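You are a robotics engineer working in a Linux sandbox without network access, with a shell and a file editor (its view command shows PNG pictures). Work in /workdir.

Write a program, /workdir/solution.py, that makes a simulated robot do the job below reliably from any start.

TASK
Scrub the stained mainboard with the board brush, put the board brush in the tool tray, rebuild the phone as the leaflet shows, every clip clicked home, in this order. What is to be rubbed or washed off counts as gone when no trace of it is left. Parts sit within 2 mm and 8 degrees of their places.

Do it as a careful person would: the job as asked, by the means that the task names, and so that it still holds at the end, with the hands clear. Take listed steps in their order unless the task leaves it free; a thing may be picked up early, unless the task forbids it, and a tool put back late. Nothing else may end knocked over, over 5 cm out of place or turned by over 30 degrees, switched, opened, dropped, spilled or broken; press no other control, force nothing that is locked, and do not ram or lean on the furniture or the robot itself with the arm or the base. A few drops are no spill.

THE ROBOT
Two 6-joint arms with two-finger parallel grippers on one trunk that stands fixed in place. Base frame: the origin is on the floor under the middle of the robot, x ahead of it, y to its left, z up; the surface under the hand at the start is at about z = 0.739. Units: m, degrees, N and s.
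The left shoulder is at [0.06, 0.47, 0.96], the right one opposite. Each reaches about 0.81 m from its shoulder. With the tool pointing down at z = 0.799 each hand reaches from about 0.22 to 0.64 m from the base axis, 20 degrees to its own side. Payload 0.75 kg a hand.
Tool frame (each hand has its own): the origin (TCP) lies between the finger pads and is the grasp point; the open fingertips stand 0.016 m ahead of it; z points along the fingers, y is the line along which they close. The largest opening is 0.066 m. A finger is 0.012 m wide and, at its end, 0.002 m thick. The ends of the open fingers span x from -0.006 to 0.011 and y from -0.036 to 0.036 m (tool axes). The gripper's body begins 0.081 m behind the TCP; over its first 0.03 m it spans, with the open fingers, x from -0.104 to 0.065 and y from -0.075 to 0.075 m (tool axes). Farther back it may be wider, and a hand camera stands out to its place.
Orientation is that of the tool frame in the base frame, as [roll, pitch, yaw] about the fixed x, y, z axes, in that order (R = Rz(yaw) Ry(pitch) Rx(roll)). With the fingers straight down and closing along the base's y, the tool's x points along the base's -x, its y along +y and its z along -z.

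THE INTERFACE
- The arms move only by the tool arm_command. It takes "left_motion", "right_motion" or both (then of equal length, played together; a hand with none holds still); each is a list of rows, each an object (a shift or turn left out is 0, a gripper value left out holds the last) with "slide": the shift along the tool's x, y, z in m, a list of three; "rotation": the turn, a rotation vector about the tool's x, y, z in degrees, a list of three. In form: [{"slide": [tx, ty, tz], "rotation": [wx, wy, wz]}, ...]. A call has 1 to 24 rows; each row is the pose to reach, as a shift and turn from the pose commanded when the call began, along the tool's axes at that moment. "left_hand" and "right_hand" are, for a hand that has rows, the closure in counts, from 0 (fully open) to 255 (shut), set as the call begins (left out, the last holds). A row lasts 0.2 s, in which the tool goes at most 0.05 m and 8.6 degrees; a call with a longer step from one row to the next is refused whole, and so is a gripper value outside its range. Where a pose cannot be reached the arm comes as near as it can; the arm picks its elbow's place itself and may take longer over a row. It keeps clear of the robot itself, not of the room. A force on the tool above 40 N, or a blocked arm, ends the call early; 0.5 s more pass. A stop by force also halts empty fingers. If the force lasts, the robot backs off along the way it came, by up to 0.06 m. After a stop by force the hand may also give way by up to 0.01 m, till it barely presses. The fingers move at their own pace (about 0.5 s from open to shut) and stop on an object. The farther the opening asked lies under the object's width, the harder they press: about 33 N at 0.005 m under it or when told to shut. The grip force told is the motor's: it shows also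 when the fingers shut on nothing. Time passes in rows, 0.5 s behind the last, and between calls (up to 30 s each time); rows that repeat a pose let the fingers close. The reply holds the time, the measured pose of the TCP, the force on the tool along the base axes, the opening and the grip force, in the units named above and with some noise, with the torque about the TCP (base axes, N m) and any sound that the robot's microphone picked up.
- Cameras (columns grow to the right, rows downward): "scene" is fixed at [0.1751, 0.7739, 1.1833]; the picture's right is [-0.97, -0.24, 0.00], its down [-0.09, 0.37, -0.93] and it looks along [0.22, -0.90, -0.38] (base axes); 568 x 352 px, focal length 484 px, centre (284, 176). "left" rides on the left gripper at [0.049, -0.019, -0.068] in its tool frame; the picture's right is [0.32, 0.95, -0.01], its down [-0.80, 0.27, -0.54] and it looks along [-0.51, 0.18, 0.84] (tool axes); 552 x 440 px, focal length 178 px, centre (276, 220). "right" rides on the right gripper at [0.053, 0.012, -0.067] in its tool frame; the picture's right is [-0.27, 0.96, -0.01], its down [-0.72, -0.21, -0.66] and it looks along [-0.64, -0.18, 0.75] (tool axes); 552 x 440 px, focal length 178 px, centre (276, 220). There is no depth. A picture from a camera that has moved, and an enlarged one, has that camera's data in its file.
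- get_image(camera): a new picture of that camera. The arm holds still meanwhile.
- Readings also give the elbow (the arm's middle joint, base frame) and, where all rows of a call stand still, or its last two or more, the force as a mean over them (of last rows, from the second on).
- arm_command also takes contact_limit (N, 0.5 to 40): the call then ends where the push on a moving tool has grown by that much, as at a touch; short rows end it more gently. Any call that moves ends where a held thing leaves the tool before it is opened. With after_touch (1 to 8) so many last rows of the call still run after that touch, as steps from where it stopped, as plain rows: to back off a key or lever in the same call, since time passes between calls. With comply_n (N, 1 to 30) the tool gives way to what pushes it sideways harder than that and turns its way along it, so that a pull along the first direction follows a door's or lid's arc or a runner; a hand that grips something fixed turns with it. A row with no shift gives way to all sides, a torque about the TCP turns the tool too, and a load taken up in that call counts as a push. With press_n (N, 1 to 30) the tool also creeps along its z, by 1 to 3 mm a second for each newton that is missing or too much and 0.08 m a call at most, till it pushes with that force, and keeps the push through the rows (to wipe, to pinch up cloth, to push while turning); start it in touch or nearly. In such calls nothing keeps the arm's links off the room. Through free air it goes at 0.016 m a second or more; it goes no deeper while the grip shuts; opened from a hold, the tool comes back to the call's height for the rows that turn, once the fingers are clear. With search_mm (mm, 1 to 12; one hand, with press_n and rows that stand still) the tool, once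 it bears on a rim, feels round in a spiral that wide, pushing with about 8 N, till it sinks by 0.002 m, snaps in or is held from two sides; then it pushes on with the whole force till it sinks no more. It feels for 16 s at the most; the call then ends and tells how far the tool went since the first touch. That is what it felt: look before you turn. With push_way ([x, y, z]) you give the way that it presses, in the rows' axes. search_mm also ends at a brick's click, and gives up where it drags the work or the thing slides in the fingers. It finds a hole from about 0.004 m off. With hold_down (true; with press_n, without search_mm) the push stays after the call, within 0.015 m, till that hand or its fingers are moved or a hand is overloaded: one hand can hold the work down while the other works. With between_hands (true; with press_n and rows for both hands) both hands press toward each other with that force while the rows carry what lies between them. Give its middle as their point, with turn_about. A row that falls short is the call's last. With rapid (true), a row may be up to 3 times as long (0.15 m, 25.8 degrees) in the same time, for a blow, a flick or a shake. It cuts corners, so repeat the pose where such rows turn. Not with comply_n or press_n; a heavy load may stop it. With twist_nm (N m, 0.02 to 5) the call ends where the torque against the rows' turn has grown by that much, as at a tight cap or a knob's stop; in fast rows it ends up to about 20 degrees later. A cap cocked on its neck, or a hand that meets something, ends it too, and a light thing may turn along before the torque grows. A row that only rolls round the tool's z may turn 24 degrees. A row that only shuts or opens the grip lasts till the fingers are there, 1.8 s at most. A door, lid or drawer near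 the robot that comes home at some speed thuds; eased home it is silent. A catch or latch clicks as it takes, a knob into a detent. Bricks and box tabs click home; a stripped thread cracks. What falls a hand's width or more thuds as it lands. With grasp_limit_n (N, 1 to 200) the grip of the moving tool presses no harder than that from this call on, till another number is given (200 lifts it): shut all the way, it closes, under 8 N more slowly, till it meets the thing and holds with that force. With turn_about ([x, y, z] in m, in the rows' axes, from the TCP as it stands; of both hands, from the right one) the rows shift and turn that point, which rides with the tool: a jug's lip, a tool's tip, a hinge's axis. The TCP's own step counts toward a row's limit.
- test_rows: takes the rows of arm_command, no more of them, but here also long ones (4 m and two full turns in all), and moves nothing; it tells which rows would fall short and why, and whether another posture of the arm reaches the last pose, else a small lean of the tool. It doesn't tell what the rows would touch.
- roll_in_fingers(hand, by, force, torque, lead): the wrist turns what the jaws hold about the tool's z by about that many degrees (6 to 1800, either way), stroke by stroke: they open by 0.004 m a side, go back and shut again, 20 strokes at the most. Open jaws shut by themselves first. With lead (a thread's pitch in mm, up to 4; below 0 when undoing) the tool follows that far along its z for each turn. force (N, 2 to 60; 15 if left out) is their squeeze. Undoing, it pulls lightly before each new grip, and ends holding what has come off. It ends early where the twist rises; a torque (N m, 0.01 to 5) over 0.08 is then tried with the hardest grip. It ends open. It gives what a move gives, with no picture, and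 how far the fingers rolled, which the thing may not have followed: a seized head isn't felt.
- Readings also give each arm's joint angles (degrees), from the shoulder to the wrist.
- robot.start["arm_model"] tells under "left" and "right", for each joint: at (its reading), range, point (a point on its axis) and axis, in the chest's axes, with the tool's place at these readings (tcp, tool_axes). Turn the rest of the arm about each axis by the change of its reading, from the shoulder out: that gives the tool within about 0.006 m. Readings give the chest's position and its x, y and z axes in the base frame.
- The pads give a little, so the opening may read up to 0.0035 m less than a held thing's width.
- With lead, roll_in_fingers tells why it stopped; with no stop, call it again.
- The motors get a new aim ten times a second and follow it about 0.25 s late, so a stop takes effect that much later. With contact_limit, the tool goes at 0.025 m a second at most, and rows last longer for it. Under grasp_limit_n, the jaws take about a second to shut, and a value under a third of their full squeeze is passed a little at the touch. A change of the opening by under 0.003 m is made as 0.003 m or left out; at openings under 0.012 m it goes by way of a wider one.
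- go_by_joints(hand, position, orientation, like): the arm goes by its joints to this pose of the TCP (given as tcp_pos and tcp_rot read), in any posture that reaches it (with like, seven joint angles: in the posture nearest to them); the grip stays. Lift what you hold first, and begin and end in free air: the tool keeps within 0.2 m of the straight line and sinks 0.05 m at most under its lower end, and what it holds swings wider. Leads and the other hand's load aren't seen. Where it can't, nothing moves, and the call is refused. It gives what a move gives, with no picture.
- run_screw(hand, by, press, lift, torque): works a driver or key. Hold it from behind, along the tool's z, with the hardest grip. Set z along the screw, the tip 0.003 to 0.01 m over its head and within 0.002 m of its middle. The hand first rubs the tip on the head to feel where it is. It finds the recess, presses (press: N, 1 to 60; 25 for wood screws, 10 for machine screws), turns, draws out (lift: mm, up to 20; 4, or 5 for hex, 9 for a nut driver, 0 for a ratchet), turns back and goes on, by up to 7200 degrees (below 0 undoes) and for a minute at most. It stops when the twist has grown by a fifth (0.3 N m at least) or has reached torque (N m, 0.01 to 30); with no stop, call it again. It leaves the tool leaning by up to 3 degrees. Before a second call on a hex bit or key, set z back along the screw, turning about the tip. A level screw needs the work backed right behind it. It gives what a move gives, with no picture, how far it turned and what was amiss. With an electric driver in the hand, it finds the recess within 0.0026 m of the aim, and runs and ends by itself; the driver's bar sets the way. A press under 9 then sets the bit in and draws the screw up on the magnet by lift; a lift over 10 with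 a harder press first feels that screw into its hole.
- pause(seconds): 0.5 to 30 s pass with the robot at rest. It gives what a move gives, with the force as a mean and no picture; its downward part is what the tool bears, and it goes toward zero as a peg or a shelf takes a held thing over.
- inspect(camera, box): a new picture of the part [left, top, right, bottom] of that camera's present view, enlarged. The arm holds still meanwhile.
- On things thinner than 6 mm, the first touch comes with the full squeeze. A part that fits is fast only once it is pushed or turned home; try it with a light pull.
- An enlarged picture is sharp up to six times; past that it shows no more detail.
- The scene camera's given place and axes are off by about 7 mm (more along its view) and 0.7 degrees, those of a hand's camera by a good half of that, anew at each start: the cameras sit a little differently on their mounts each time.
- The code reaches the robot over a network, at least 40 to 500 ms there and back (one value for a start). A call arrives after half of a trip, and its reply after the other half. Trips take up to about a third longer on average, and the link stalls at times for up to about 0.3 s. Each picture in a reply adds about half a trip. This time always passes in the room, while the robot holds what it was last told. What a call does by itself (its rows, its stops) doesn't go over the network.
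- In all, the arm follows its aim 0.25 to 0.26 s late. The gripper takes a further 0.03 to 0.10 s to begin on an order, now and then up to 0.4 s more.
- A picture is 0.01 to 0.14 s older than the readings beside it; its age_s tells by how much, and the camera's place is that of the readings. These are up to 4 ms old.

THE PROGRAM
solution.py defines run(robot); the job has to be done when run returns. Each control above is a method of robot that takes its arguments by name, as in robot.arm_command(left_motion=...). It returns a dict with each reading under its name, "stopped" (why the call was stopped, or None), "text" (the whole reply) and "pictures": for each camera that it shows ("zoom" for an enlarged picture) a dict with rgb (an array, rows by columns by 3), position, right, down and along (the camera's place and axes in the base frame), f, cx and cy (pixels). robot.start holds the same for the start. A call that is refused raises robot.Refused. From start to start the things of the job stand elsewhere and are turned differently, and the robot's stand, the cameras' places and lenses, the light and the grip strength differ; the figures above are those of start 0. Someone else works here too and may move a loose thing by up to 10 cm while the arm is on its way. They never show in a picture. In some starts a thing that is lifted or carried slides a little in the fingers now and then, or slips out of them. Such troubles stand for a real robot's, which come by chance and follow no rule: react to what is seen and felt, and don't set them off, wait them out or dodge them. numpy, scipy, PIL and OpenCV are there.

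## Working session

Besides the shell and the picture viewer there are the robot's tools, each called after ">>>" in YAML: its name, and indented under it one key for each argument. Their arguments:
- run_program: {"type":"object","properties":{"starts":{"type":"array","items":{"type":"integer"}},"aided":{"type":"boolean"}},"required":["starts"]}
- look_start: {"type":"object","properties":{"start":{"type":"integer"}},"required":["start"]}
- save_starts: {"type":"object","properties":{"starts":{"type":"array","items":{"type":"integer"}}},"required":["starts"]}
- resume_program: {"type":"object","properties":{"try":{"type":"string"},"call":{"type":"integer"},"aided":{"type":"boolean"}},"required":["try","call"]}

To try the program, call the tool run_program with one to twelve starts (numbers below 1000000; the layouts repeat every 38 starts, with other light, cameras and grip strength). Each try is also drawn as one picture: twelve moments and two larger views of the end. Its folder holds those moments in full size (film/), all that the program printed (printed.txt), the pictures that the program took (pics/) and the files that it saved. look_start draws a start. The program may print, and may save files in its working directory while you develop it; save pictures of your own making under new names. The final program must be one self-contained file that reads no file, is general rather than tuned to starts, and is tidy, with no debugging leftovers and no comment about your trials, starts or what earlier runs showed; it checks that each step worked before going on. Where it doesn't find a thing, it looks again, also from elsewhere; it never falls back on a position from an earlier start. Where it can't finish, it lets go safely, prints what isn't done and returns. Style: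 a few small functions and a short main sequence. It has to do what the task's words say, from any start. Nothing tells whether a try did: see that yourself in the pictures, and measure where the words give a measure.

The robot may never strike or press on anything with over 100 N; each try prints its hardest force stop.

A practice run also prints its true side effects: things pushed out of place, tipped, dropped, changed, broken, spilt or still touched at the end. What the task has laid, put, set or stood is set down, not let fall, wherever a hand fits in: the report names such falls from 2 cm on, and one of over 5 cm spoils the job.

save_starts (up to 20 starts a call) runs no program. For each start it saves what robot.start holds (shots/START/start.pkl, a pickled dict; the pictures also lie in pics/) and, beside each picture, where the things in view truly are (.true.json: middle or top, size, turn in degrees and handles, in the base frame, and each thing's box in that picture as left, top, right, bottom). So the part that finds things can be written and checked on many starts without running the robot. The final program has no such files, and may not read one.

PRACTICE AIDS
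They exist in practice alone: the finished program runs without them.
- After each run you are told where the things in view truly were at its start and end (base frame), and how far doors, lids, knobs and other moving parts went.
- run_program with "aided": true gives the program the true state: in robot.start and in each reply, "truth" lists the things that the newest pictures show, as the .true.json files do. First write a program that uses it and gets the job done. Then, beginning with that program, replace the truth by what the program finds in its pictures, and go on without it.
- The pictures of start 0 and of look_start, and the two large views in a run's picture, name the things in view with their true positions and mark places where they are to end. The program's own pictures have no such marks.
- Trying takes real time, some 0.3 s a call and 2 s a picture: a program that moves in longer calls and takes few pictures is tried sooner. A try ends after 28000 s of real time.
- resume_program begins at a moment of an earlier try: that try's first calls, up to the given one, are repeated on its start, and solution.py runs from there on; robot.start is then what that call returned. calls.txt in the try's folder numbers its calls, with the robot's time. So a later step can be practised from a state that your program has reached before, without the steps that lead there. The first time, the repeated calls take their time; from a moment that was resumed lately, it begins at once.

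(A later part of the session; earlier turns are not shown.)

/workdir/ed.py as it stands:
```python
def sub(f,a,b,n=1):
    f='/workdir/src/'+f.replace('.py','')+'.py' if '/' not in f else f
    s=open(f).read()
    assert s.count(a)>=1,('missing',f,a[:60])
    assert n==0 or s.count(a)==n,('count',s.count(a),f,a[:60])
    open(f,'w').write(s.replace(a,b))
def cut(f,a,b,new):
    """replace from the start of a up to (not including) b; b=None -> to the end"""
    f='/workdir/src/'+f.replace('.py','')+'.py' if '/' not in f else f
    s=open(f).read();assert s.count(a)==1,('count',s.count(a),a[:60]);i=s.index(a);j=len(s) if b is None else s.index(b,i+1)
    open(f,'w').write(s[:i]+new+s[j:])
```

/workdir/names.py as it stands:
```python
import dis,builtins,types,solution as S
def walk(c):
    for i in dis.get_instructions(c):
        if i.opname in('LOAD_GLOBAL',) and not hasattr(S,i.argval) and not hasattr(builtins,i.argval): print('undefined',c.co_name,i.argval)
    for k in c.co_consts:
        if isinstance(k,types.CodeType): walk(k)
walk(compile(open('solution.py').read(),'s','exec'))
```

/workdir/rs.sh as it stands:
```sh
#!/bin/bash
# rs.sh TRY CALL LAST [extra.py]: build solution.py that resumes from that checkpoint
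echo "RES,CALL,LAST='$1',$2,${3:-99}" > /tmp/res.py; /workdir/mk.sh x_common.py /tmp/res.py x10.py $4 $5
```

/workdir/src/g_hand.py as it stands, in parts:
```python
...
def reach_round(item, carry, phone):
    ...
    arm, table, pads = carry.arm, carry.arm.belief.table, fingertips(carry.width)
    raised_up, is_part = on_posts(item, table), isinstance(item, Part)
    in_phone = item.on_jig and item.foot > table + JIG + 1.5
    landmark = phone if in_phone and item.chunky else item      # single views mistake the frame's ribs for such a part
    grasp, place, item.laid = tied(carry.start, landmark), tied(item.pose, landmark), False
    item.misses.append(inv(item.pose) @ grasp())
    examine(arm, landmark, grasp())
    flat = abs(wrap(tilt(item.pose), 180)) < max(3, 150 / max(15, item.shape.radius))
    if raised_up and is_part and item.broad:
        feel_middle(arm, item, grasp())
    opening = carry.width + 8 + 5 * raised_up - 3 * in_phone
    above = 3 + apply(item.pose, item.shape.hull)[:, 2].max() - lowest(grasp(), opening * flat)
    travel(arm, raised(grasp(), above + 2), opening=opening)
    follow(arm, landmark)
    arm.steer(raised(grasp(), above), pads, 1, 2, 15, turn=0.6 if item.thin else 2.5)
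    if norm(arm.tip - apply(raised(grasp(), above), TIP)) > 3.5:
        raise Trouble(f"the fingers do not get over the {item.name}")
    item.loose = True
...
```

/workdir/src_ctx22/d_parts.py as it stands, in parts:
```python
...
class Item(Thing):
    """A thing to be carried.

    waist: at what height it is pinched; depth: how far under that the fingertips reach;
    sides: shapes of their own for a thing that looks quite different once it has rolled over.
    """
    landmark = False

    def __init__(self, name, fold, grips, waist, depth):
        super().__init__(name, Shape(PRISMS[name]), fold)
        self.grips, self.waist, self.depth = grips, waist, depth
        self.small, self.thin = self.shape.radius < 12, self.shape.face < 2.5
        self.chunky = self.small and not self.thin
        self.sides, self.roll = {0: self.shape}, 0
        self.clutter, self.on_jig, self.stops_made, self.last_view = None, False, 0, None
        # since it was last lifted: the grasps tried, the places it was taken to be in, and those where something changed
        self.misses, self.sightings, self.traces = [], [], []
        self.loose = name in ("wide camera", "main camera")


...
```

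>>> run_program:
  starts: [494,497,500,503,506,509,512,515,518,521,524,527]
  aided: false

```text
start 494: the program ran to its end; ended at 303 s after 268 calls; force stops 0; side effects: none; picture: runs/052_start494/film.png
truly, at the start (base frame, m): board brush middle [0.334, 0.058, 0.747], turned -104.0 degrees; stained mainboard middle [0.502, 0.229, 0.754], turned -98.0 degrees; tool tray top [0.283, -0.249, 0.743], turned -96.0 degrees; charging board middle [0.53, 0.153, 0.754], turned -121.0 degrees; flat battery middle [0.47, -0.299, 0.754], turned 73.0 degrees; main camera middle [0.381, 0.182, 0.742], turned 140.0 degrees; wide camera middle [0.459, 0.216, 0.746], turned -111.0 degrees; selfie camera middle [0.539, 0.094, 0.754], turned 64.0 degrees; loudspeaker middle [0.468, 0.155, 0.754], turned 76.0 degrees; link ribbon middle [0.391, -0.28, 0.753], turned -104.0 degrees; board shield middle [0.387, -0.385, 0.753], turned 49.0 degrees; fingerprint sensor middle [0.463, 0.106, 0.753], turned 73.0 degrees; back cover middle [0.525, -0.374, 0.756], turned 71.0 degrees; camera bezel middle [0.45, -0.403, 0.753], turned -118.0 degrees; phone frame middle [0.477, -0.075, 0.764], turned -39.0 degrees; phone jig middle [0.477, -0.075, 0.752], turned -39.0 degrees
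truly, at the end (base frame, m): board brush middle [0.334, 0.058, 0.747], turned -104.0 degrees; stained mainboard middle [0.502, 0.229, 0.754], turned -98.0 degrees; tool tray top [0.283, -0.249, 0.743], turned -96.0 degrees; charging board middle [0.53, 0.153, 0.754], turned -121.0 degrees; flat battery middle [0.47, -0.299, 0.754], turned 73.0 degrees; main camera middle [0.381, 0.182, 0.742], turned 140.0 degrees; wide camera middle [0.459, 0.216, 0.746], turned -111.0 degrees; loudspeaker middle [0.468, 0.155, 0.754], turned 76.0 degrees; link ribbon middle [0.391, -0.28, 0.753], turned -104.0 degrees; board shield middle [0.387, -0.385, 0.753], turned 49.0 degrees; fingerprint sensor middle [0.463, 0.106, 0.753], turned 73.0 degrees; back cover middle [0.525, -0.374, 0.756], turned 71.0 degrees; camera bezel middle [0.45, -0.403, 0.753], turned -118.0 degrees; phone frame middle [0.477, -0.075, 0.764], turned -39.0 degrees; phone jig middle [0.477, -0.075, 0.752], turned -39.0 degrees; tool tray middle [0.283, -0.249, 0.749], turned -96.0 degrees

start 497: the program ran to its end; ended at 334 s after 222 calls; force stops 0; side effects: none; picture: runs/052_start497/film.png
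truly, at the start (base frame, m): board brush middle [0.353, 0.062, 0.758], turned -96.0 degrees; stained mainboard middle [0.478, 0.267, 0.765], turned -94.0 degrees; tool tray top [0.338, -0.188, 0.754], turned -82.0 degrees; charging board middle [0.517, 0.188, 0.765], turned -120.0 degrees; flat battery middle [0.533, -0.267, 0.766], turned -109.0 degrees; wide camera middle [0.411, 0.045, 0.753], turned 168.0 degrees; loudspeaker middle [0.449, 0.195, 0.765], turned 70.0 degrees; link ribbon middle [0.454, -0.266, 0.764], turned -94.0 degrees; board shield middle [0.479, -0.378, 0.764], turned 100.0 degrees; fingerprint sensor middle [0.45, 0.14, 0.764], turned 84.0 degrees; back cover middle [0.599, -0.33, 0.767], turned 77.0 degrees; camera bezel middle [0.533, -0.374, 0.764], turned 94.0 degrees; tool tray middle [0.338, -0.188, 0.76], turned -82.0 degrees; phone frame middle [0.517, -0.041, 0.774], turned -144.0 degrees; phone jig middle [0.517, -0.041, 0.763], turned -144.0 degrees; small parts tray middle [0.52, 0.215, 0.757], turned -94.0 degrees
truly, at the end (base frame, m): board brush middle [0.353, 0.062, 0.758], turned -96.0 degrees; stained mainboard middle [0.478, 0.267, 0.765], turned -94.0 degrees; tool tray top [0.338, -0.188, 0.754], turned -82.0 degrees; charging board middle [0.517, 0.188, 0.765], turned -120.0 degrees; flat battery middle [0.533, -0.267, 0.766], turned -109.0 degrees; main camera middle [0.464, 0.39, 0.753], turned 154.0 degrees; wide camera middle [0.411, 0.045, 0.753], turned 168.0 degrees; loudspeaker middle [0.449, 0.195, 0.765], turned 70.0 degrees; link ribbon middle [0.454, -0.266, 0.764], turned -94.0 degrees; board shield middle [0.479, -0.378, 0.764], turned 100.0 degrees; fingerprint sensor middle [0.45, 0.14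, 0.764], turned 84.0 degrees; back cover middle [0.599, -0.33, 0.767], turned 77.0 degrees; camera bezel middle [0.533, -0.374, 0.764], turned 94.0 degrees; tool tray middle [0.338, -0.188, 0.76], turned -82.0 degrees; phone jig middle [0.517, -0.041, 0.763], turned -144.0 degrees; phone frame middle [0.517, -0.041, 0.774], turned -144.0 degrees

start 500: the program ran to its end; ended at 334 s after 218 calls; force stops 0; side effects: none; picture: runs/052_start500/film.png
truly, at the start (base frame, m): board brush middle [0.297, 0.163, 0.746], turned -87.0 degrees; stained mainboard middle [0.393, 0.324, 0.753], turned -68.0 degrees; tool tray top [0.363, -0.141, 0.742], turned -81.0 degrees; coin motor middle [0.49, 0.222, 0.753], turned 103.0 degrees; charging board middle [0.455, 0.266, 0.754], turned -58.0 degrees; flat battery middle [0.543, -0.145, 0.754], turned -76.0 degrees; main camera middle [0.252, 0.15, 0.742], turned -59.0 degrees; wide camera middle [0.318, 0.267, 0.742], turned -46.0 degrees; selfie camera middle [0.528, 0.297, 0.754], turned -68.0 degrees; loudspeaker middle [0.404, 0.244, 0.754], turned -43.0 degrees; link ribbon middle [0.458, -0.152, 0.752], turned 98.0 degrees; board shield middle [0.501, -0.262, 0.752], turned 127.0 degrees; fingerprint sensor middle [0.422, 0.199, 0.753], turned 109.0 degrees; back cover middle [0.631, -0.194, 0.755], turned 92.0 degrees; camera bezel middle [0.572, -0.254, 0.752], turned 76.0 degrees; phone frame middle [0.486, 0.044, 0.763], turned -78.0 degrees
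truly, at the end (base frame, m): board brush middle [0.297, 0.163, 0.746], turned -87.0 degrees; stained mainboard middle [0.393, 0.324, 0.753], turned -68.0 degrees; tool tray top [0.363, -0.141, 0.742], turned -81.0 degrees; charging board middle [0.455, 0.266, 0.754], turned -58.0 degrees; flat battery middle [0.543, -0.145, 0.754], turned -76.0 degrees; main camera middle [0.252, 0.15, 0.742], turned -59.0 degrees; wide camera middle [0.318, 0.267, 0.742], turned -46.0 degrees; loudspeaker middle [0.404, 0.244, 0.754], turned -43.0 degrees; link ribbon middle [0.458, -0.152, 0.752], turned 98.0 degrees; board shield middle [0.501, -0.262, 0.752], turned 127.0 degrees; back cover middle [0.631, -0.194, 0.755], turned 92.0 degrees; camera bezel middle [0.572, -0.254, 0.752], turned 76.0 degrees; phone frame middle [0.486, 0.044, 0.763], turned -78.0 degrees; phone jig middle [0.486, 0.044, 0.752], turned -78.0 degrees; tool tray middle [0.363, -0.141, 0.748], turned -81.0 degrees; small parts tray middle [0.453, 0.295, 0.746], turned -68.0 degrees

start 503: the program ran to its end; ended at 285 s after 220 calls; force stops 0; side effects: none; picture: runs/052_start503/film.png
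truly, at the start (base frame, m): board brush middle [0.331, 0.048, 0.756], turned -60.0 degrees; stained mainboard middle [0.418, 0.248, 0.763], turned -82.0 degrees; tool tray top [0.354, -0.233, 0.752], turned -76.0 degrees; earpiece middle [0.555, 0.137, 0.763], turned 94.0 degrees; charging board middle [0.471, 0.184, 0.763], turned -90.0 degrees; flat battery middle [0.533, -0.253, 0.764], turned 103.0 degrees; main camera middle [0.432, 0.227, 0.755], turned -116.0 degrees; wide camera middle [0.365, 0.236, 0.755], turned 28.0 degrees; loudspeaker middle [0.409, 0.17, 0.763], turned 87.0 degrees; board shield middle [0.52, -0.372, 0.762], turned -54.0 degrees; fingerprint sensor middle [0.415, 0.117, 0.762], turned -81.0 degrees; back cover middle [0.623, -0.288, 0.766], turned 92.0 degrees; camera bezel middle [0.576, -0.359, 0.763], turned -81.0 degrees; tool tray middle [0.354, -0.233, 0.758], turned -76.0 degrees; phone frame middle [0.486, -0.05, 0.773], turned -74.0 degrees; phone jig middle [0.486, -0.05, 0.761], turned -74.0 degrees
truly, at the end (base frame, m): board brush middle [0.331, 0.048, 0.756], turned -60.0 degrees; stained mainboard middle [0.418, 0.248, 0.763], turned -82.0 degrees; tool tray top [0.354, -0.233, 0.752], turned -76.0 degrees; earpiece middle [0.555, 0.137, 0.763], turned 94.0 degrees; charging board middle [0.471, 0.184, 0.763], turned -90.0 degrees; flat battery middle [0.533, -0.253, 0.764], turned 103.0 degrees; main camera middle [0.432, 0.227, 0.755], turned -116.0 degrees; wide camera middle [0.365, 0.236, 0.755], turned 28.0 degrees; loudspeaker middle [0.409, 0.17, 0.763], turned 87.0 degrees; link ribbon middle [0.462, -0.28, 0.763], turned 105.0 degrees; board shield middle [0.52, -0.372, 0.762], turned -54.0 degrees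; fingerprint sensor middle [0.415, 0.117, 0.762], turned -81.0 degrees; back cover middle [0.623, -0.288, 0.766], turned 92.0 degrees; camera bezel middle [0.576, -0.359, 0.763], turned -81.0 degrees; phone frame middle [0.486, -0.05, 0.773], turned -74.0 degrees; phone jig middle [0.486, -0.05, 0.761], turned -74.0 degrees

start 506: the program ran to its end; ended at 347 s after 256 calls; force stops 0; side effects: none; picture: runs/052_start506/film.png
truly, at the start (base frame, m): board brush middle [0.428, 0.074, 0.748], turned -98.0 degrees; stained mainboard middle [0.563, 0.269, 0.755], turned -90.0 degrees; tool tray top [0.398, -0.201, 0.745], turned -103.0 degrees; charging board middle [0.601, 0.194, 0.756], turned -78.0 degrees; flat battery middle [0.576, -0.243, 0.756], turned -100.0 degrees; main camera middle [0.439, 0.21, 0.744], turned -66.0 degrees; wide camera middle [0.516, 0.3, 0.748], turned 92.0 degrees; loudspeaker middle [0.535, 0.197, 0.756], turned -100.0 degrees; link ribbon middle [0.493, -0.239, 0.754], turned 90.0 degrees; board shield middle [0.526, -0.359, 0.754], turned -101.0 degrees; back cover middle [0.662, -0.301, 0.757], turned -102.0 degrees; camera bezel middle [0.589, -0.356, 0.754], turned 60.0 degrees; tool tray middle [0.398, -0.201, 0.751], turned -103.0 degrees; phone frame middle [0.57, -0.039, 0.765], turned -83.0 degrees; phone jig middle [0.57, -0.039, 0.754], turned -83.0 degrees; small parts tray middle [0.608, 0.22, 0.748], turned -90.0 degrees
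truly, at the end (base frame, m): board brush middle [0.428, 0.074, 0.748], turned -98.0 degrees; stained mainboard middle [0.563, 0.269, 0.755], turned -90.0 degrees; tool tray top [0.398, -0.201, 0.745], turned -103.0 degrees; charging board middle [0.601, 0.194, 0.756], turned -78.0 degrees; flat battery middle [0.576, -0.243, 0.756], turned -100.0 degrees; main camera middle [0.439, 0.21, 0.744], turned -66.0 degrees; wide camera middle [0.516, 0.3, 0.748], turned 92.0 degrees; loudspeaker middle [0.535, 0.197, 0.756], turned -100.0 degrees; link ribbon middle [0.493, -0.239, 0.754], turned 90.0 degrees; board shield middle [0.526, -0.359, 0.754], turned -101.0 degrees; fingerprint sensor middle [0.54, 0.14, 0.755], turned -90.0 degrees; back cover middle [0.662, -0.301, 0.757], turned -102.0 degrees; camera bezel middle [0.589, -0.356, 0.754], turned 60.0 degrees; phone frame middle [0.57, -0.039, 0.765], turned -83.0 degrees; phone jig middle [0.57, -0.039, 0.754], turned -83.0 degrees; tool tray middle [0.398, -0.201, 0.751], turned -103.0 degrees

start 509: the program ran to its end; ended at 261 s after 221 calls; force stops 0; side effects: none; picture: runs/052_start509/film.png
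truly, at the start (base frame, m): board brush middle [0.303, 0.051, 0.754], turned -82.0 degrees; stained mainboard middle [0.389, 0.27, 0.761], turned -74.0 degrees; tool tray top [0.358, -0.179, 0.75], turned -80.0 degrees; coin motor middle [0.477, 0.158, 0.761], turned 94.0 degrees; charging board middle [0.45, 0.206, 0.761], turned 111.0 degrees; flat battery middle [0.549, -0.231, 0.763], turned -67.0 degrees; main camera middle [0.487, 0.244, 0.754], turned 155.0 degrees; selfie camera middle [0.521, 0.228, 0.762], turned -74.0 degrees; loudspeaker middle [0.388, 0.19, 0.762], turned -73.0 degrees; link ribbon middle [0.473, -0.25, 0.761], turned 102.0 degrees; board shield middle [0.527, -0.346, 0.761], turned 99.0 degrees; fingerprint sensor middle [0.401, 0.135, 0.76], turned -69.0 degrees; back cover middle [0.639, -0.275, 0.765], turned -90.0 degrees; camera bezel middle [0.591, -0.337, 0.761], turned -82.0 degrees; phone frame middle [0.496, -0.02, 0.771], turned -116.0 degrees; tool tray middle [0.358, -0.179, 0.756], turned -80.0 degrees
truly, at the end (base frame, m): board brush middle [0.303, 0.051, 0.754], turned -82.0 degrees; stained mainboard middle [0.389, 0.27, 0.761], turned -74.0 degrees; tool tray top [0.358, -0.179, 0.75], turned -80.0 degrees; charging board middle [0.45, 0.206, 0.761], turned 111.0 degrees; flat battery middle [0.549, -0.231, 0.763], turned -67.0 degrees; main camera middle [0.487, 0.244, 0.754], turned 155.0 degrees; loudspeaker middle [0.388, 0.19, 0.762], turned -73.0 degrees; link ribbon middle [0.473, -0.25, 0.761], turned 102.0 degrees; board shield middle [0.527, -0.346, 0.761], turned 99.0 degrees; fingerprint sensor middle [0.401, 0.135, 0.76], turned -69.0 degrees; back cover middle [0.639, -0.275, 0.765], turned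 -90.0 degrees; camera bezel middle [0.591, -0.337, 0.761], turned -82.0 degrees; tool tray middle [0.358, -0.179, 0.756], turned -80.0 degrees; phone frame middle [0.496, -0.02, 0.771], turned -116.0 degrees; phone jig middle [0.496, -0.02, 0.76], turned -116.0 degrees; small parts tray middle [0.446, 0.235, 0.754], turned -74.0 degrees

start 512: the program ran to its end; ended at 235 s after 225 calls; force stops 0; side effects: none; picture: runs/052_start512/film.png
truly, at the start (base frame, m): board brush middle [0.33, -0.04, 0.744], turned -66.0 degrees; stained mainboard middle [0.328, 0.178, 0.751], turned -56.0 degrees; tool tray top [0.422, -0.287, 0.74], turned -58.0 degrees; charging board middle [0.405, 0.138, 0.751], turned 124.0 degrees; flat battery middle [0.632, -0.259, 0.752], turned 113.0 degrees; main camera middle [0.221, 0.019, 0.739], turned 114.0 degrees; wide camera middle [0.327, 0.102, 0.743], turned 174.0 degrees; loudspeaker middle [0.354, 0.1, 0.751], turned -37.0 degrees; link ribbon middle [0.572, -0.315, 0.751], turned 130.0 degrees; board shield middle [0.665, -0.377, 0.751], turned 114.0 degrees; fingerprint sensor middle [0.38, 0.061, 0.75], turned 139.0 degrees; back cover middle [0.726, -0.253, 0.754], turned 116.0 degrees; camera bezel middle [0.709, -0.337, 0.751], turned 137.0 degrees; small parts tray middle [0.393, 0.161, 0.744], turned -57.0 degrees; screen cloth middle [0.334, 0.405, 0.758], its own corners [[0.418, 0.466, 0.743], [0.375, 0.462, 0.738], [0.226, 0.418, 0.737], [0.401, 0.324, 0.743]], 24% lying open; phone frame middle [0.52, -0.065, 0.761], turned -116.0 degrees
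truly, at the end (base frame, m): board brush middle [0.33, -0.04, 0.744], turned -66.0 degrees; stained mainboard middle [0.328, 0.178, 0.751], turned -56.0 degrees; tool tray top [0.422, -0.287, 0.74], turned -58.0 degrees; charging board middle [0.405, 0.138, 0.751], turned 124.0 degrees; flat battery middle [0.632, -0.259, 0.752], turned 113.0 degrees; main camera middle [0.221, 0.019, 0.739], turned 114.0 degrees; wide camera middle [0.327, 0.102, 0.743], turned 174.0 degrees; loudspeaker middle [0.354, 0.1, 0.751], turned -37.0 degrees; link ribbon middle [0.572, -0.315, 0.751], turned 130.0 degrees; board shield middle [0.665, -0.377, 0.751], turned 114.0 degrees; fingerprint sensor middle [0.38, 0.061, 0.75], turned 139.0 degrees; back cover middle [0.726, -0.253, 0.754], turned 116.0 degrees; camera bezel middle [0.709, -0.337, 0.751], turned 137.0 degrees; phone frame middle [0.52, -0.065, 0.761], turned -116.0 degrees; phone jig middle [0.52, -0.065, 0.749], turned -116.0 degrees; tool tray middle [0.422, -0.287, 0.745], turned -58.0 degrees
truly, parts that move: light switch rocker turns from -7 (shut) to 7 (open) degrees: 7 at the start, 7 to 7 on the way, 7 at the end

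start 515: the program ran to its end; ended at 276 s after 223 calls; force stops 0; side effects: none; picture: runs/052_start515/film.png
truly, at the start (base frame, m): board brush middle [0.343, 0.025, 0.741], turned -80.0 degrees; stained mainboard middle [0.431, 0.245, 0.747], turned -79.0 degrees; tool tray top [0.388, -0.216, 0.737], turned -85.0 degrees; earpiece middle [0.57, 0.138, 0.748], turned 108.0 degrees; charging board middle [0.484, 0.181, 0.748], turned 92.0 degrees; flat battery middle [0.585, -0.261, 0.749], turned 64.0 degrees; main camera middle [0.377, 0.29, 0.74], turned 111.0 degrees; wide camera middle [0.33, 0.1, 0.745], turned -65.0 degrees; loudspeaker middle [0.425, 0.163, 0.748], turned -71.0 degrees; link ribbon middle [0.496, -0.274, 0.747], turned -80.0 degrees; board shield middle [0.544, -0.389, 0.747], turned 85.0 degrees; fingerprint sensor middle [0.433, 0.113, 0.747], turned -79.0 degrees; back cover middle [0.671, -0.309, 0.75], turned -91.0 degrees; camera bezel middle [0.609, -0.377, 0.747], turned -90.0 degrees; small parts tray middle [0.485, 0.205, 0.74], turned -79.0 degrees; tool tray middle [0.388, -0.216, 0.742], turned -85.0 degrees
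truly, at the end (base frame, m): board brush middle [0.343, 0.025, 0.741], turned -80.0 degrees; stained mainboard middle [0.431, 0.245, 0.747], turned -79.0 degrees; tool tray top [0.388, -0.216, 0.737], turned -85.0 degrees; earpiece middle [0.57, 0.138, 0.748], turned 108.0 degrees; charging board middle [0.484, 0.181, 0.748], turned 92.0 degrees; flat battery middle [0.585, -0.261, 0.749], turned 64.0 degrees; main camera middle [0.377, 0.29, 0.74], turned 111.0 degrees; wide camera middle [0.33, 0.1, 0.745], turned -65.0 degrees; loudspeaker middle [0.425, 0.163, 0.748], turned -71.0 degrees; link ribbon middle [0.496, -0.274, 0.747], turned -80.0 degrees; board shield middle [0.544, -0.389, 0.747], turned 85.0 degrees; fingerprint sensor middle [0.433, 0.113, 0.747], turned -79.0 degrees; back cover middle [0.671, -0.309, 0.75], turned -91.0 degrees; camera bezel middle [0.609, -0.377, 0.747], turned -90.0 degrees; tool tray middle [0.388, -0.216, 0.742], turned -85.0 degrees; phone frame middle [0.527, -0.057, 0.757], turned -99.0 degrees

start 518: the program ran to its end; ended at 229 s after 218 calls; force stops 0; side effects: none; picture: runs/052_start518/film.png
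truly, at the start (base frame, m): board brush middle [0.26, 0.066, 0.743], turned -80.0 degrees; stained mainboard middle [0.385, 0.223, 0.75], turned -79.0 degrees; tool tray top [0.313, -0.239, 0.74], turned -83.0 degrees; charging board middle [0.441, 0.156, 0.751], turned -109.0 degrees; flat battery middle [0.504, -0.264, 0.751], turned -65.0 degrees; main camera middle [0.453, 0.344, 0.739], turned 76.0 degrees; wide camera middle [0.34, 0.018, 0.739], turned -164.0 degrees; loudspeaker middle [0.38, 0.147, 0.751], turned 104.0 degrees; link ribbon middle [0.424, -0.271, 0.749], turned 95.0 degrees; board shield middle [0.467, -0.386, 0.749], turned -76.0 degrees; fingerprint sensor middle [0.39, 0.089, 0.749], turned 108.0 degrees; back cover middle [0.591, -0.312, 0.753], turned -90.0 degrees; camera bezel middle [0.527, -0.377, 0.75], turned -79.0 degrees; phone frame middle [0.466, -0.073, 0.76], turned -87.0 degrees; small parts tray middle [0.439, 0.183, 0.743], turned -79.0 degrees; phone jig middle [0.466, -0.073, 0.749], turned -87.0 degrees
truly, at the end (base frame, m): board brush middle [0.26, 0.066, 0.743], turned -80.0 degrees; stained mainboard middle [0.385, 0.223, 0.75], turned -79.0 degrees; tool tray top [0.313, -0.239, 0.74], turned -83.0 degrees; charging board middle [0.441, 0.156, 0.751], turned -109.0 degrees; flat battery middle [0.504, -0.264, 0.751], turned -65.0 degrees; main camera middle [0.453, 0.344, 0.739], turned 76.0 degrees; wide camera middle [0.34, 0.018, 0.739], turned -164.0 degrees; loudspeaker middle [0.38, 0.147, 0.751], turned 104.0 degrees; link ribbon middle [0.424, -0.271, 0.749], turned 95.0 degrees; board shield middle [0.467, -0.386, 0.749], turned -76.0 degrees; fingerprint sensor middle [0.39, 0.089, 0.749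], turned 108.0 degrees; back cover middle [0.591, -0.312, 0.753], turned -90.0 degrees; camera bezel middle [0.527, -0.377, 0.75], turned -79.0 degrees; phone frame middle [0.466, -0.073, 0.76], turned -87.0 degrees; phone jig middle [0.466, -0.073, 0.749], turned -87.0 degrees; tool tray middle [0.313, -0.239, 0.746], turned -83.0 degrees

start 521: the program ran to its end; ended at 282 s after 220 calls; force stops 0; side effects: none; picture: runs/052_start521/film.png
truly, at the start (base frame, m): board brush middle [0.285, 0.066, 0.741], turned -94.0 degrees; stained mainboard middle [0.426, 0.24, 0.748], turned -93.0 degrees; tool tray top [0.287, -0.187, 0.737], turned -99.0 degrees; charging board middle [0.465, 0.162, 0.748], turned 107.0 degrees; flat battery middle [0.464, -0.278, 0.749], turned -96.0 degrees; main camera middle [0.407, 0.097, 0.741], turned 28.0 degrees; wide camera middle [0.372, -0.078, 0.736], turned -103.0 degrees; selfie camera middle [0.478, 0.108, 0.749], turned -98.0 degrees; loudspeaker middle [0.398, 0.165, 0.749], turned -68.0 degrees; link ribbon middle [0.372, -0.276, 0.747], turned -95.0 degrees; board shield middle [0.401, -0.395, 0.747], turned -107.0 degrees; fingerprint sensor middle [0.398, 0.114, 0.747], turned -94.0 degrees; back cover middle [0.535, -0.338, 0.75], turned 81.0 degrees; camera bezel middle [0.463, -0.395, 0.747], turned 85.0 degrees; phone frame middle [0.459, -0.074, 0.758], turned -95.0 degrees; tool tray middle [0.287, -0.187, 0.743], turned -99.0 degrees
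truly, at the end (base frame, m): board brush middle [0.285, 0.066, 0.741], turned -94.0 degrees; stained mainboard middle [0.426, 0.24, 0.748], turned -93.0 degrees; tool tray top [0.287, -0.187, 0.737], turned -99.0 degrees; charging board middle [0.465, 0.162, 0.748], turned 107.0 degrees; flat battery middle [0.464, -0.278, 0.749], turned -96.0 degrees; main camera middle [0.407, 0.097, 0.741], turned 28.0 degrees; wide camera middle [0.372, -0.078, 0.736], turned -103.0 degrees; loudspeaker middle [0.398, 0.165, 0.749], turned -68.0 degrees; link ribbon middle [0.372, -0.276, 0.747], turned -95.0 degrees; board shield middle [0.401, -0.395, 0.747], turned -107.0 degrees; fingerprint sensor middle [0.398, 0.114, 0.747], turned -94.0 degrees; back cover middle [0.535, -0.338, 0.75], turned 81.0 degrees; camera bezel middle [0.463, -0.395, 0.747], turned 85.0 degrees; tool tray middle [0.287, -0.187, 0.743], turned -99.0 degrees; phone frame middle [0.459, -0.074, 0.758], turned -95.0 degrees; phone jig middle [0.459, -0.074, 0.747], turned -95.0 degrees

start 524: the program ran to its end; ended at 239 s after 221 calls; force stops 0; side effects: none; picture: runs/052_start524/film.png
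truly, at the start (base frame, m): board brush middle [0.32, 0.124, 0.75], turned -86.0 degrees; stained mainboard middle [0.407, 0.344, 0.757], turned -74.0 degrees; tool tray top [0.38, -0.158, 0.746], turned -81.0 degrees; earpiece middle [0.553, 0.251, 0.757], turned -74.0 degrees; coin motor middle [0.495, 0.235, 0.757], turned 106.0 degrees; charging board middle [0.466, 0.277, 0.757], turned 95.0 degrees; flat battery middle [0.574, -0.146, 0.757], turned 100.0 degrees; main camera middle [0.475, 0.421, 0.75], turned -64.0 degrees; wide camera middle [0.433, -0.022, 0.746], turned -77.0 degrees; selfie camera middle [0.538, 0.302, 0.758], turned -74.0 degrees; loudspeaker middle [0.404, 0.27, 0.758], turned -76.0 degrees; link ribbon middle [0.492, -0.165, 0.756], turned 104.0 degrees; board shield middle [0.547, -0.268, 0.755], turned -60.0 degrees; fingerprint sensor middle [0.421, 0.21, 0.756], turned -89.0 degrees; back cover middle [0.665, -0.178, 0.759], turned 100.0 degrees; camera bezel middle [0.616, -0.255, 0.756], turned 108.0 degrees
truly, at the end (base frame, m): board brush middle [0.32, 0.124, 0.75], turned -86.0 degrees; stained mainboard middle [0.407, 0.344, 0.757], turned -74.0 degrees; tool tray top [0.38, -0.158, 0.746], turned -81.0 degrees; earpiece middle [0.553, 0.251, 0.757], turned -74.0 degrees; charging board middle [0.466, 0.277, 0.757], turned 95.0 degrees; flat battery middle [0.574, -0.146, 0.757], turned 100.0 degrees; main camera middle [0.475, 0.421, 0.75], turned -64.0 degrees; wide camera middle [0.433, -0.022, 0.746], turned -77.0 degrees; loudspeaker middle [0.404, 0.27, 0.758], turned -76.0 degrees; link ribbon middle [0.492, -0.165, 0.756], turned 104.0 degrees; board shield middle [0.547, -0.268, 0.755], turned -60.0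 degrees; fingerprint sensor middle [0.421, 0.21, 0.756], turned -89.0 degrees; back cover middle [0.665, -0.178, 0.759], turned 100.0 degrees; phone frame middle [0.512, 0.053, 0.767], turned -85.0 degrees; phone jig middle [0.512, 0.053, 0.756], turned -85.0 degrees; tool tray middle [0.38, -0.158, 0.752], turned -81.0 degrees

start 527: the program ran to its end; ended at 273 s after 220 calls; force stops 0; side effects: none; picture: runs/052_start527/film.png
truly, at the start (base frame, m): board brush middle [0.39, 0.151, 0.746], turned -88.0 degrees; stained mainboard middle [0.478, 0.352, 0.753], turned -83.0 degrees; tool tray top [0.4, -0.128, 0.742], turned -90.0 degrees; earpiece middle [0.608, 0.238, 0.753], turned -83.0 degrees; charging board middle [0.525, 0.285, 0.753], turned 116.0 degrees; flat battery middle [0.604, -0.17, 0.754], turned 89.0 degrees; main camera middle [0.409, 0.305, 0.741], turned 92.0 degrees; wide camera middle [0.487, 0.334, 0.745], turned -34.0 degrees; loudspeaker middle [0.467, 0.279, 0.753], turned 115.0 degrees; link ribbon middle [0.517, -0.178, 0.753], turned 96.0 degrees; board shield middle [0.566, -0.287, 0.753], turned 91.0 degrees; fingerprint sensor middle [0.471, 0.221, 0.752], turned -83.0 degrees; back cover middle [0.687, -0.22, 0.756], turned -88.0 degrees; camera bezel middle [0.625, -0.283, 0.753], turned 105.0 degrees; small parts tray middle [0.529, 0.309, 0.746], turned -83.0 degrees; tool tray middle [0.4, -0.128, 0.748], turned -90.0 degrees
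truly, at the end (base frame, m): board brush middle [0.39, 0.151, 0.746], turned -88.0 degrees; stained mainboard middle [0.478, 0.352, 0.753], turned -83.0 degrees; tool tray top [0.4, -0.128, 0.742], turned -90.0 degrees; earpiece middle [0.608, 0.238, 0.753], turned -83.0 degrees; charging board middle [0.525, 0.285, 0.753], turned 116.0 degrees; flat battery middle [0.604, -0.17, 0.754], turned 89.0 degrees; main camera middle [0.409, 0.305, 0.741], turned 92.0 degrees; wide camera middle [0.487, 0.334, 0.745], turned -34.0 degrees; loudspeaker middle [0.467, 0.279, 0.753], turned 115.0 degrees; link ribbon middle [0.517, -0.178, 0.753], turned 96.0 degrees; board shield middle [0.566, -0.287, 0.753], turned 91.0 degrees; fingerprint sensor middle [0.471, 0.221, 0.752], turned -83.0 degrees; back cover middle [0.687, -0.22, 0.756], turned -88.0 degrees; camera bezel middle [0.625, -0.283, 0.753], turned 105.0 degrees; phone frame middle [0.542, 0.046, 0.763], turned -76.0 degrees; phone jig middle [0.542, 0.046, 0.751], turned -76.0 degrees
```

```bash
cd /workdir; tail -22 runs/052_start500/log.txt | cut -c1-200
```

```text
[217 330s]   fit 25 pic 118 l board brush  q 0.70 s 2.2 [-0.08 -0.28 -1.89  5.41 -1.93 -0.4 ] sd [1.83 1.05 1.88 8.01 1.05 0.85]
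[218 333s]   steer 1 from [-0.06 -0.31 -0.31  0.    0.32 -0.09] to [ 0.13 -0.34 -0.32  0.01  0.29 -0.05] q [ 56.  37.  95.   5.  48. -27.]
[218 333s] before [ 0.35  0.2  -0.32 -0.13 -0.25 -0.05] low 7.21 [ 2.5 -3.9 -2.2]
[218 333s]    try: main(DEBUG.wrap(robot))
         ~~~~^^^^^^^^^^^^^^^^^^^
  File "solution.py", line 2565, in main
    try: persist(b,f,p)
         ~~~~~~~^^^^^^^
  File "solution.py", line 2189, in persist
    return step(bench, *arguments)
  File "solution.py", line 2242, in scrub
    carry = take_brush(bench, bench.brush, pose(middle, yaw * Z))
  File "solution.py", line 2202, in take_brush
    carry = take(bench, brush, [spot @ inv(BRISTLES[roll])])
  File "solution.py", line 2150, in take
    if pick(item, carry, bench.phone) and direct:
       ~~~~^^^^^^^^^^^^^^^^^^^^^^^^^^
  File "solution.py", line 1628, in pick
    height, grounded = arm.tip[2], arm.lowest < ground(item, arm.belief.table) + 0.5 + 7 * item.broad * abs(arm.tool[2, 1])
                                                                                           ^^^^^^^^^^
AttributeError: 'Item' object has no attribute 'broad'
```

```bash
cd /workdir && cat > e57.py <<'E'
from ed import *
sub('d_parts',"    landmark = False\n","    landmark, broad = False, False\n")
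sub('g_hand',"    if raised_up and is_part and item.broad:\n","    if raised_up and item.broad:\n")
E
python3 e57.py && ./rs.sh x 0 && python3 names.py; timeout 200 python3 -u smoke.py 049_start442
```

```text
scrubbing the stained mainboard the board brush gives way in the fingers 0s
fitting the selfie camera the selfie camera is not at its seat 1s
fitting the coin motor the coin motor is not at its seat 3s
fitting the earpiece the earpiece is not at its seat 1s
fitting the wide camera the wide camera is not at its seat 2s
fitting the main camera the main camera is not at its seat 4s
fitting the stained mainboard the stained mainboard is not at its seat 3s
fitting the loudspeaker the loudspeaker is not at its seat 4s
fitting the charging board the charging board is not at its seat 3s
fitting the flat battery the flat battery is not at its seat 2s
fitting the link ribbon the link ribbon is not at its seat 1s
fitting the board shield the board shield is not at its seat 1s
fitting the fingerprint sensor the fingerprint sensor is not at its seat 1s
checking the coin motor the coin motor is not at its seat 4s
checking the earpiece the earpiece is not at its seat 1s
fitting the back cover the back cover is not at its seat 2s
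fitting the camera bezel the camera bezel is not at its seat 1s
```

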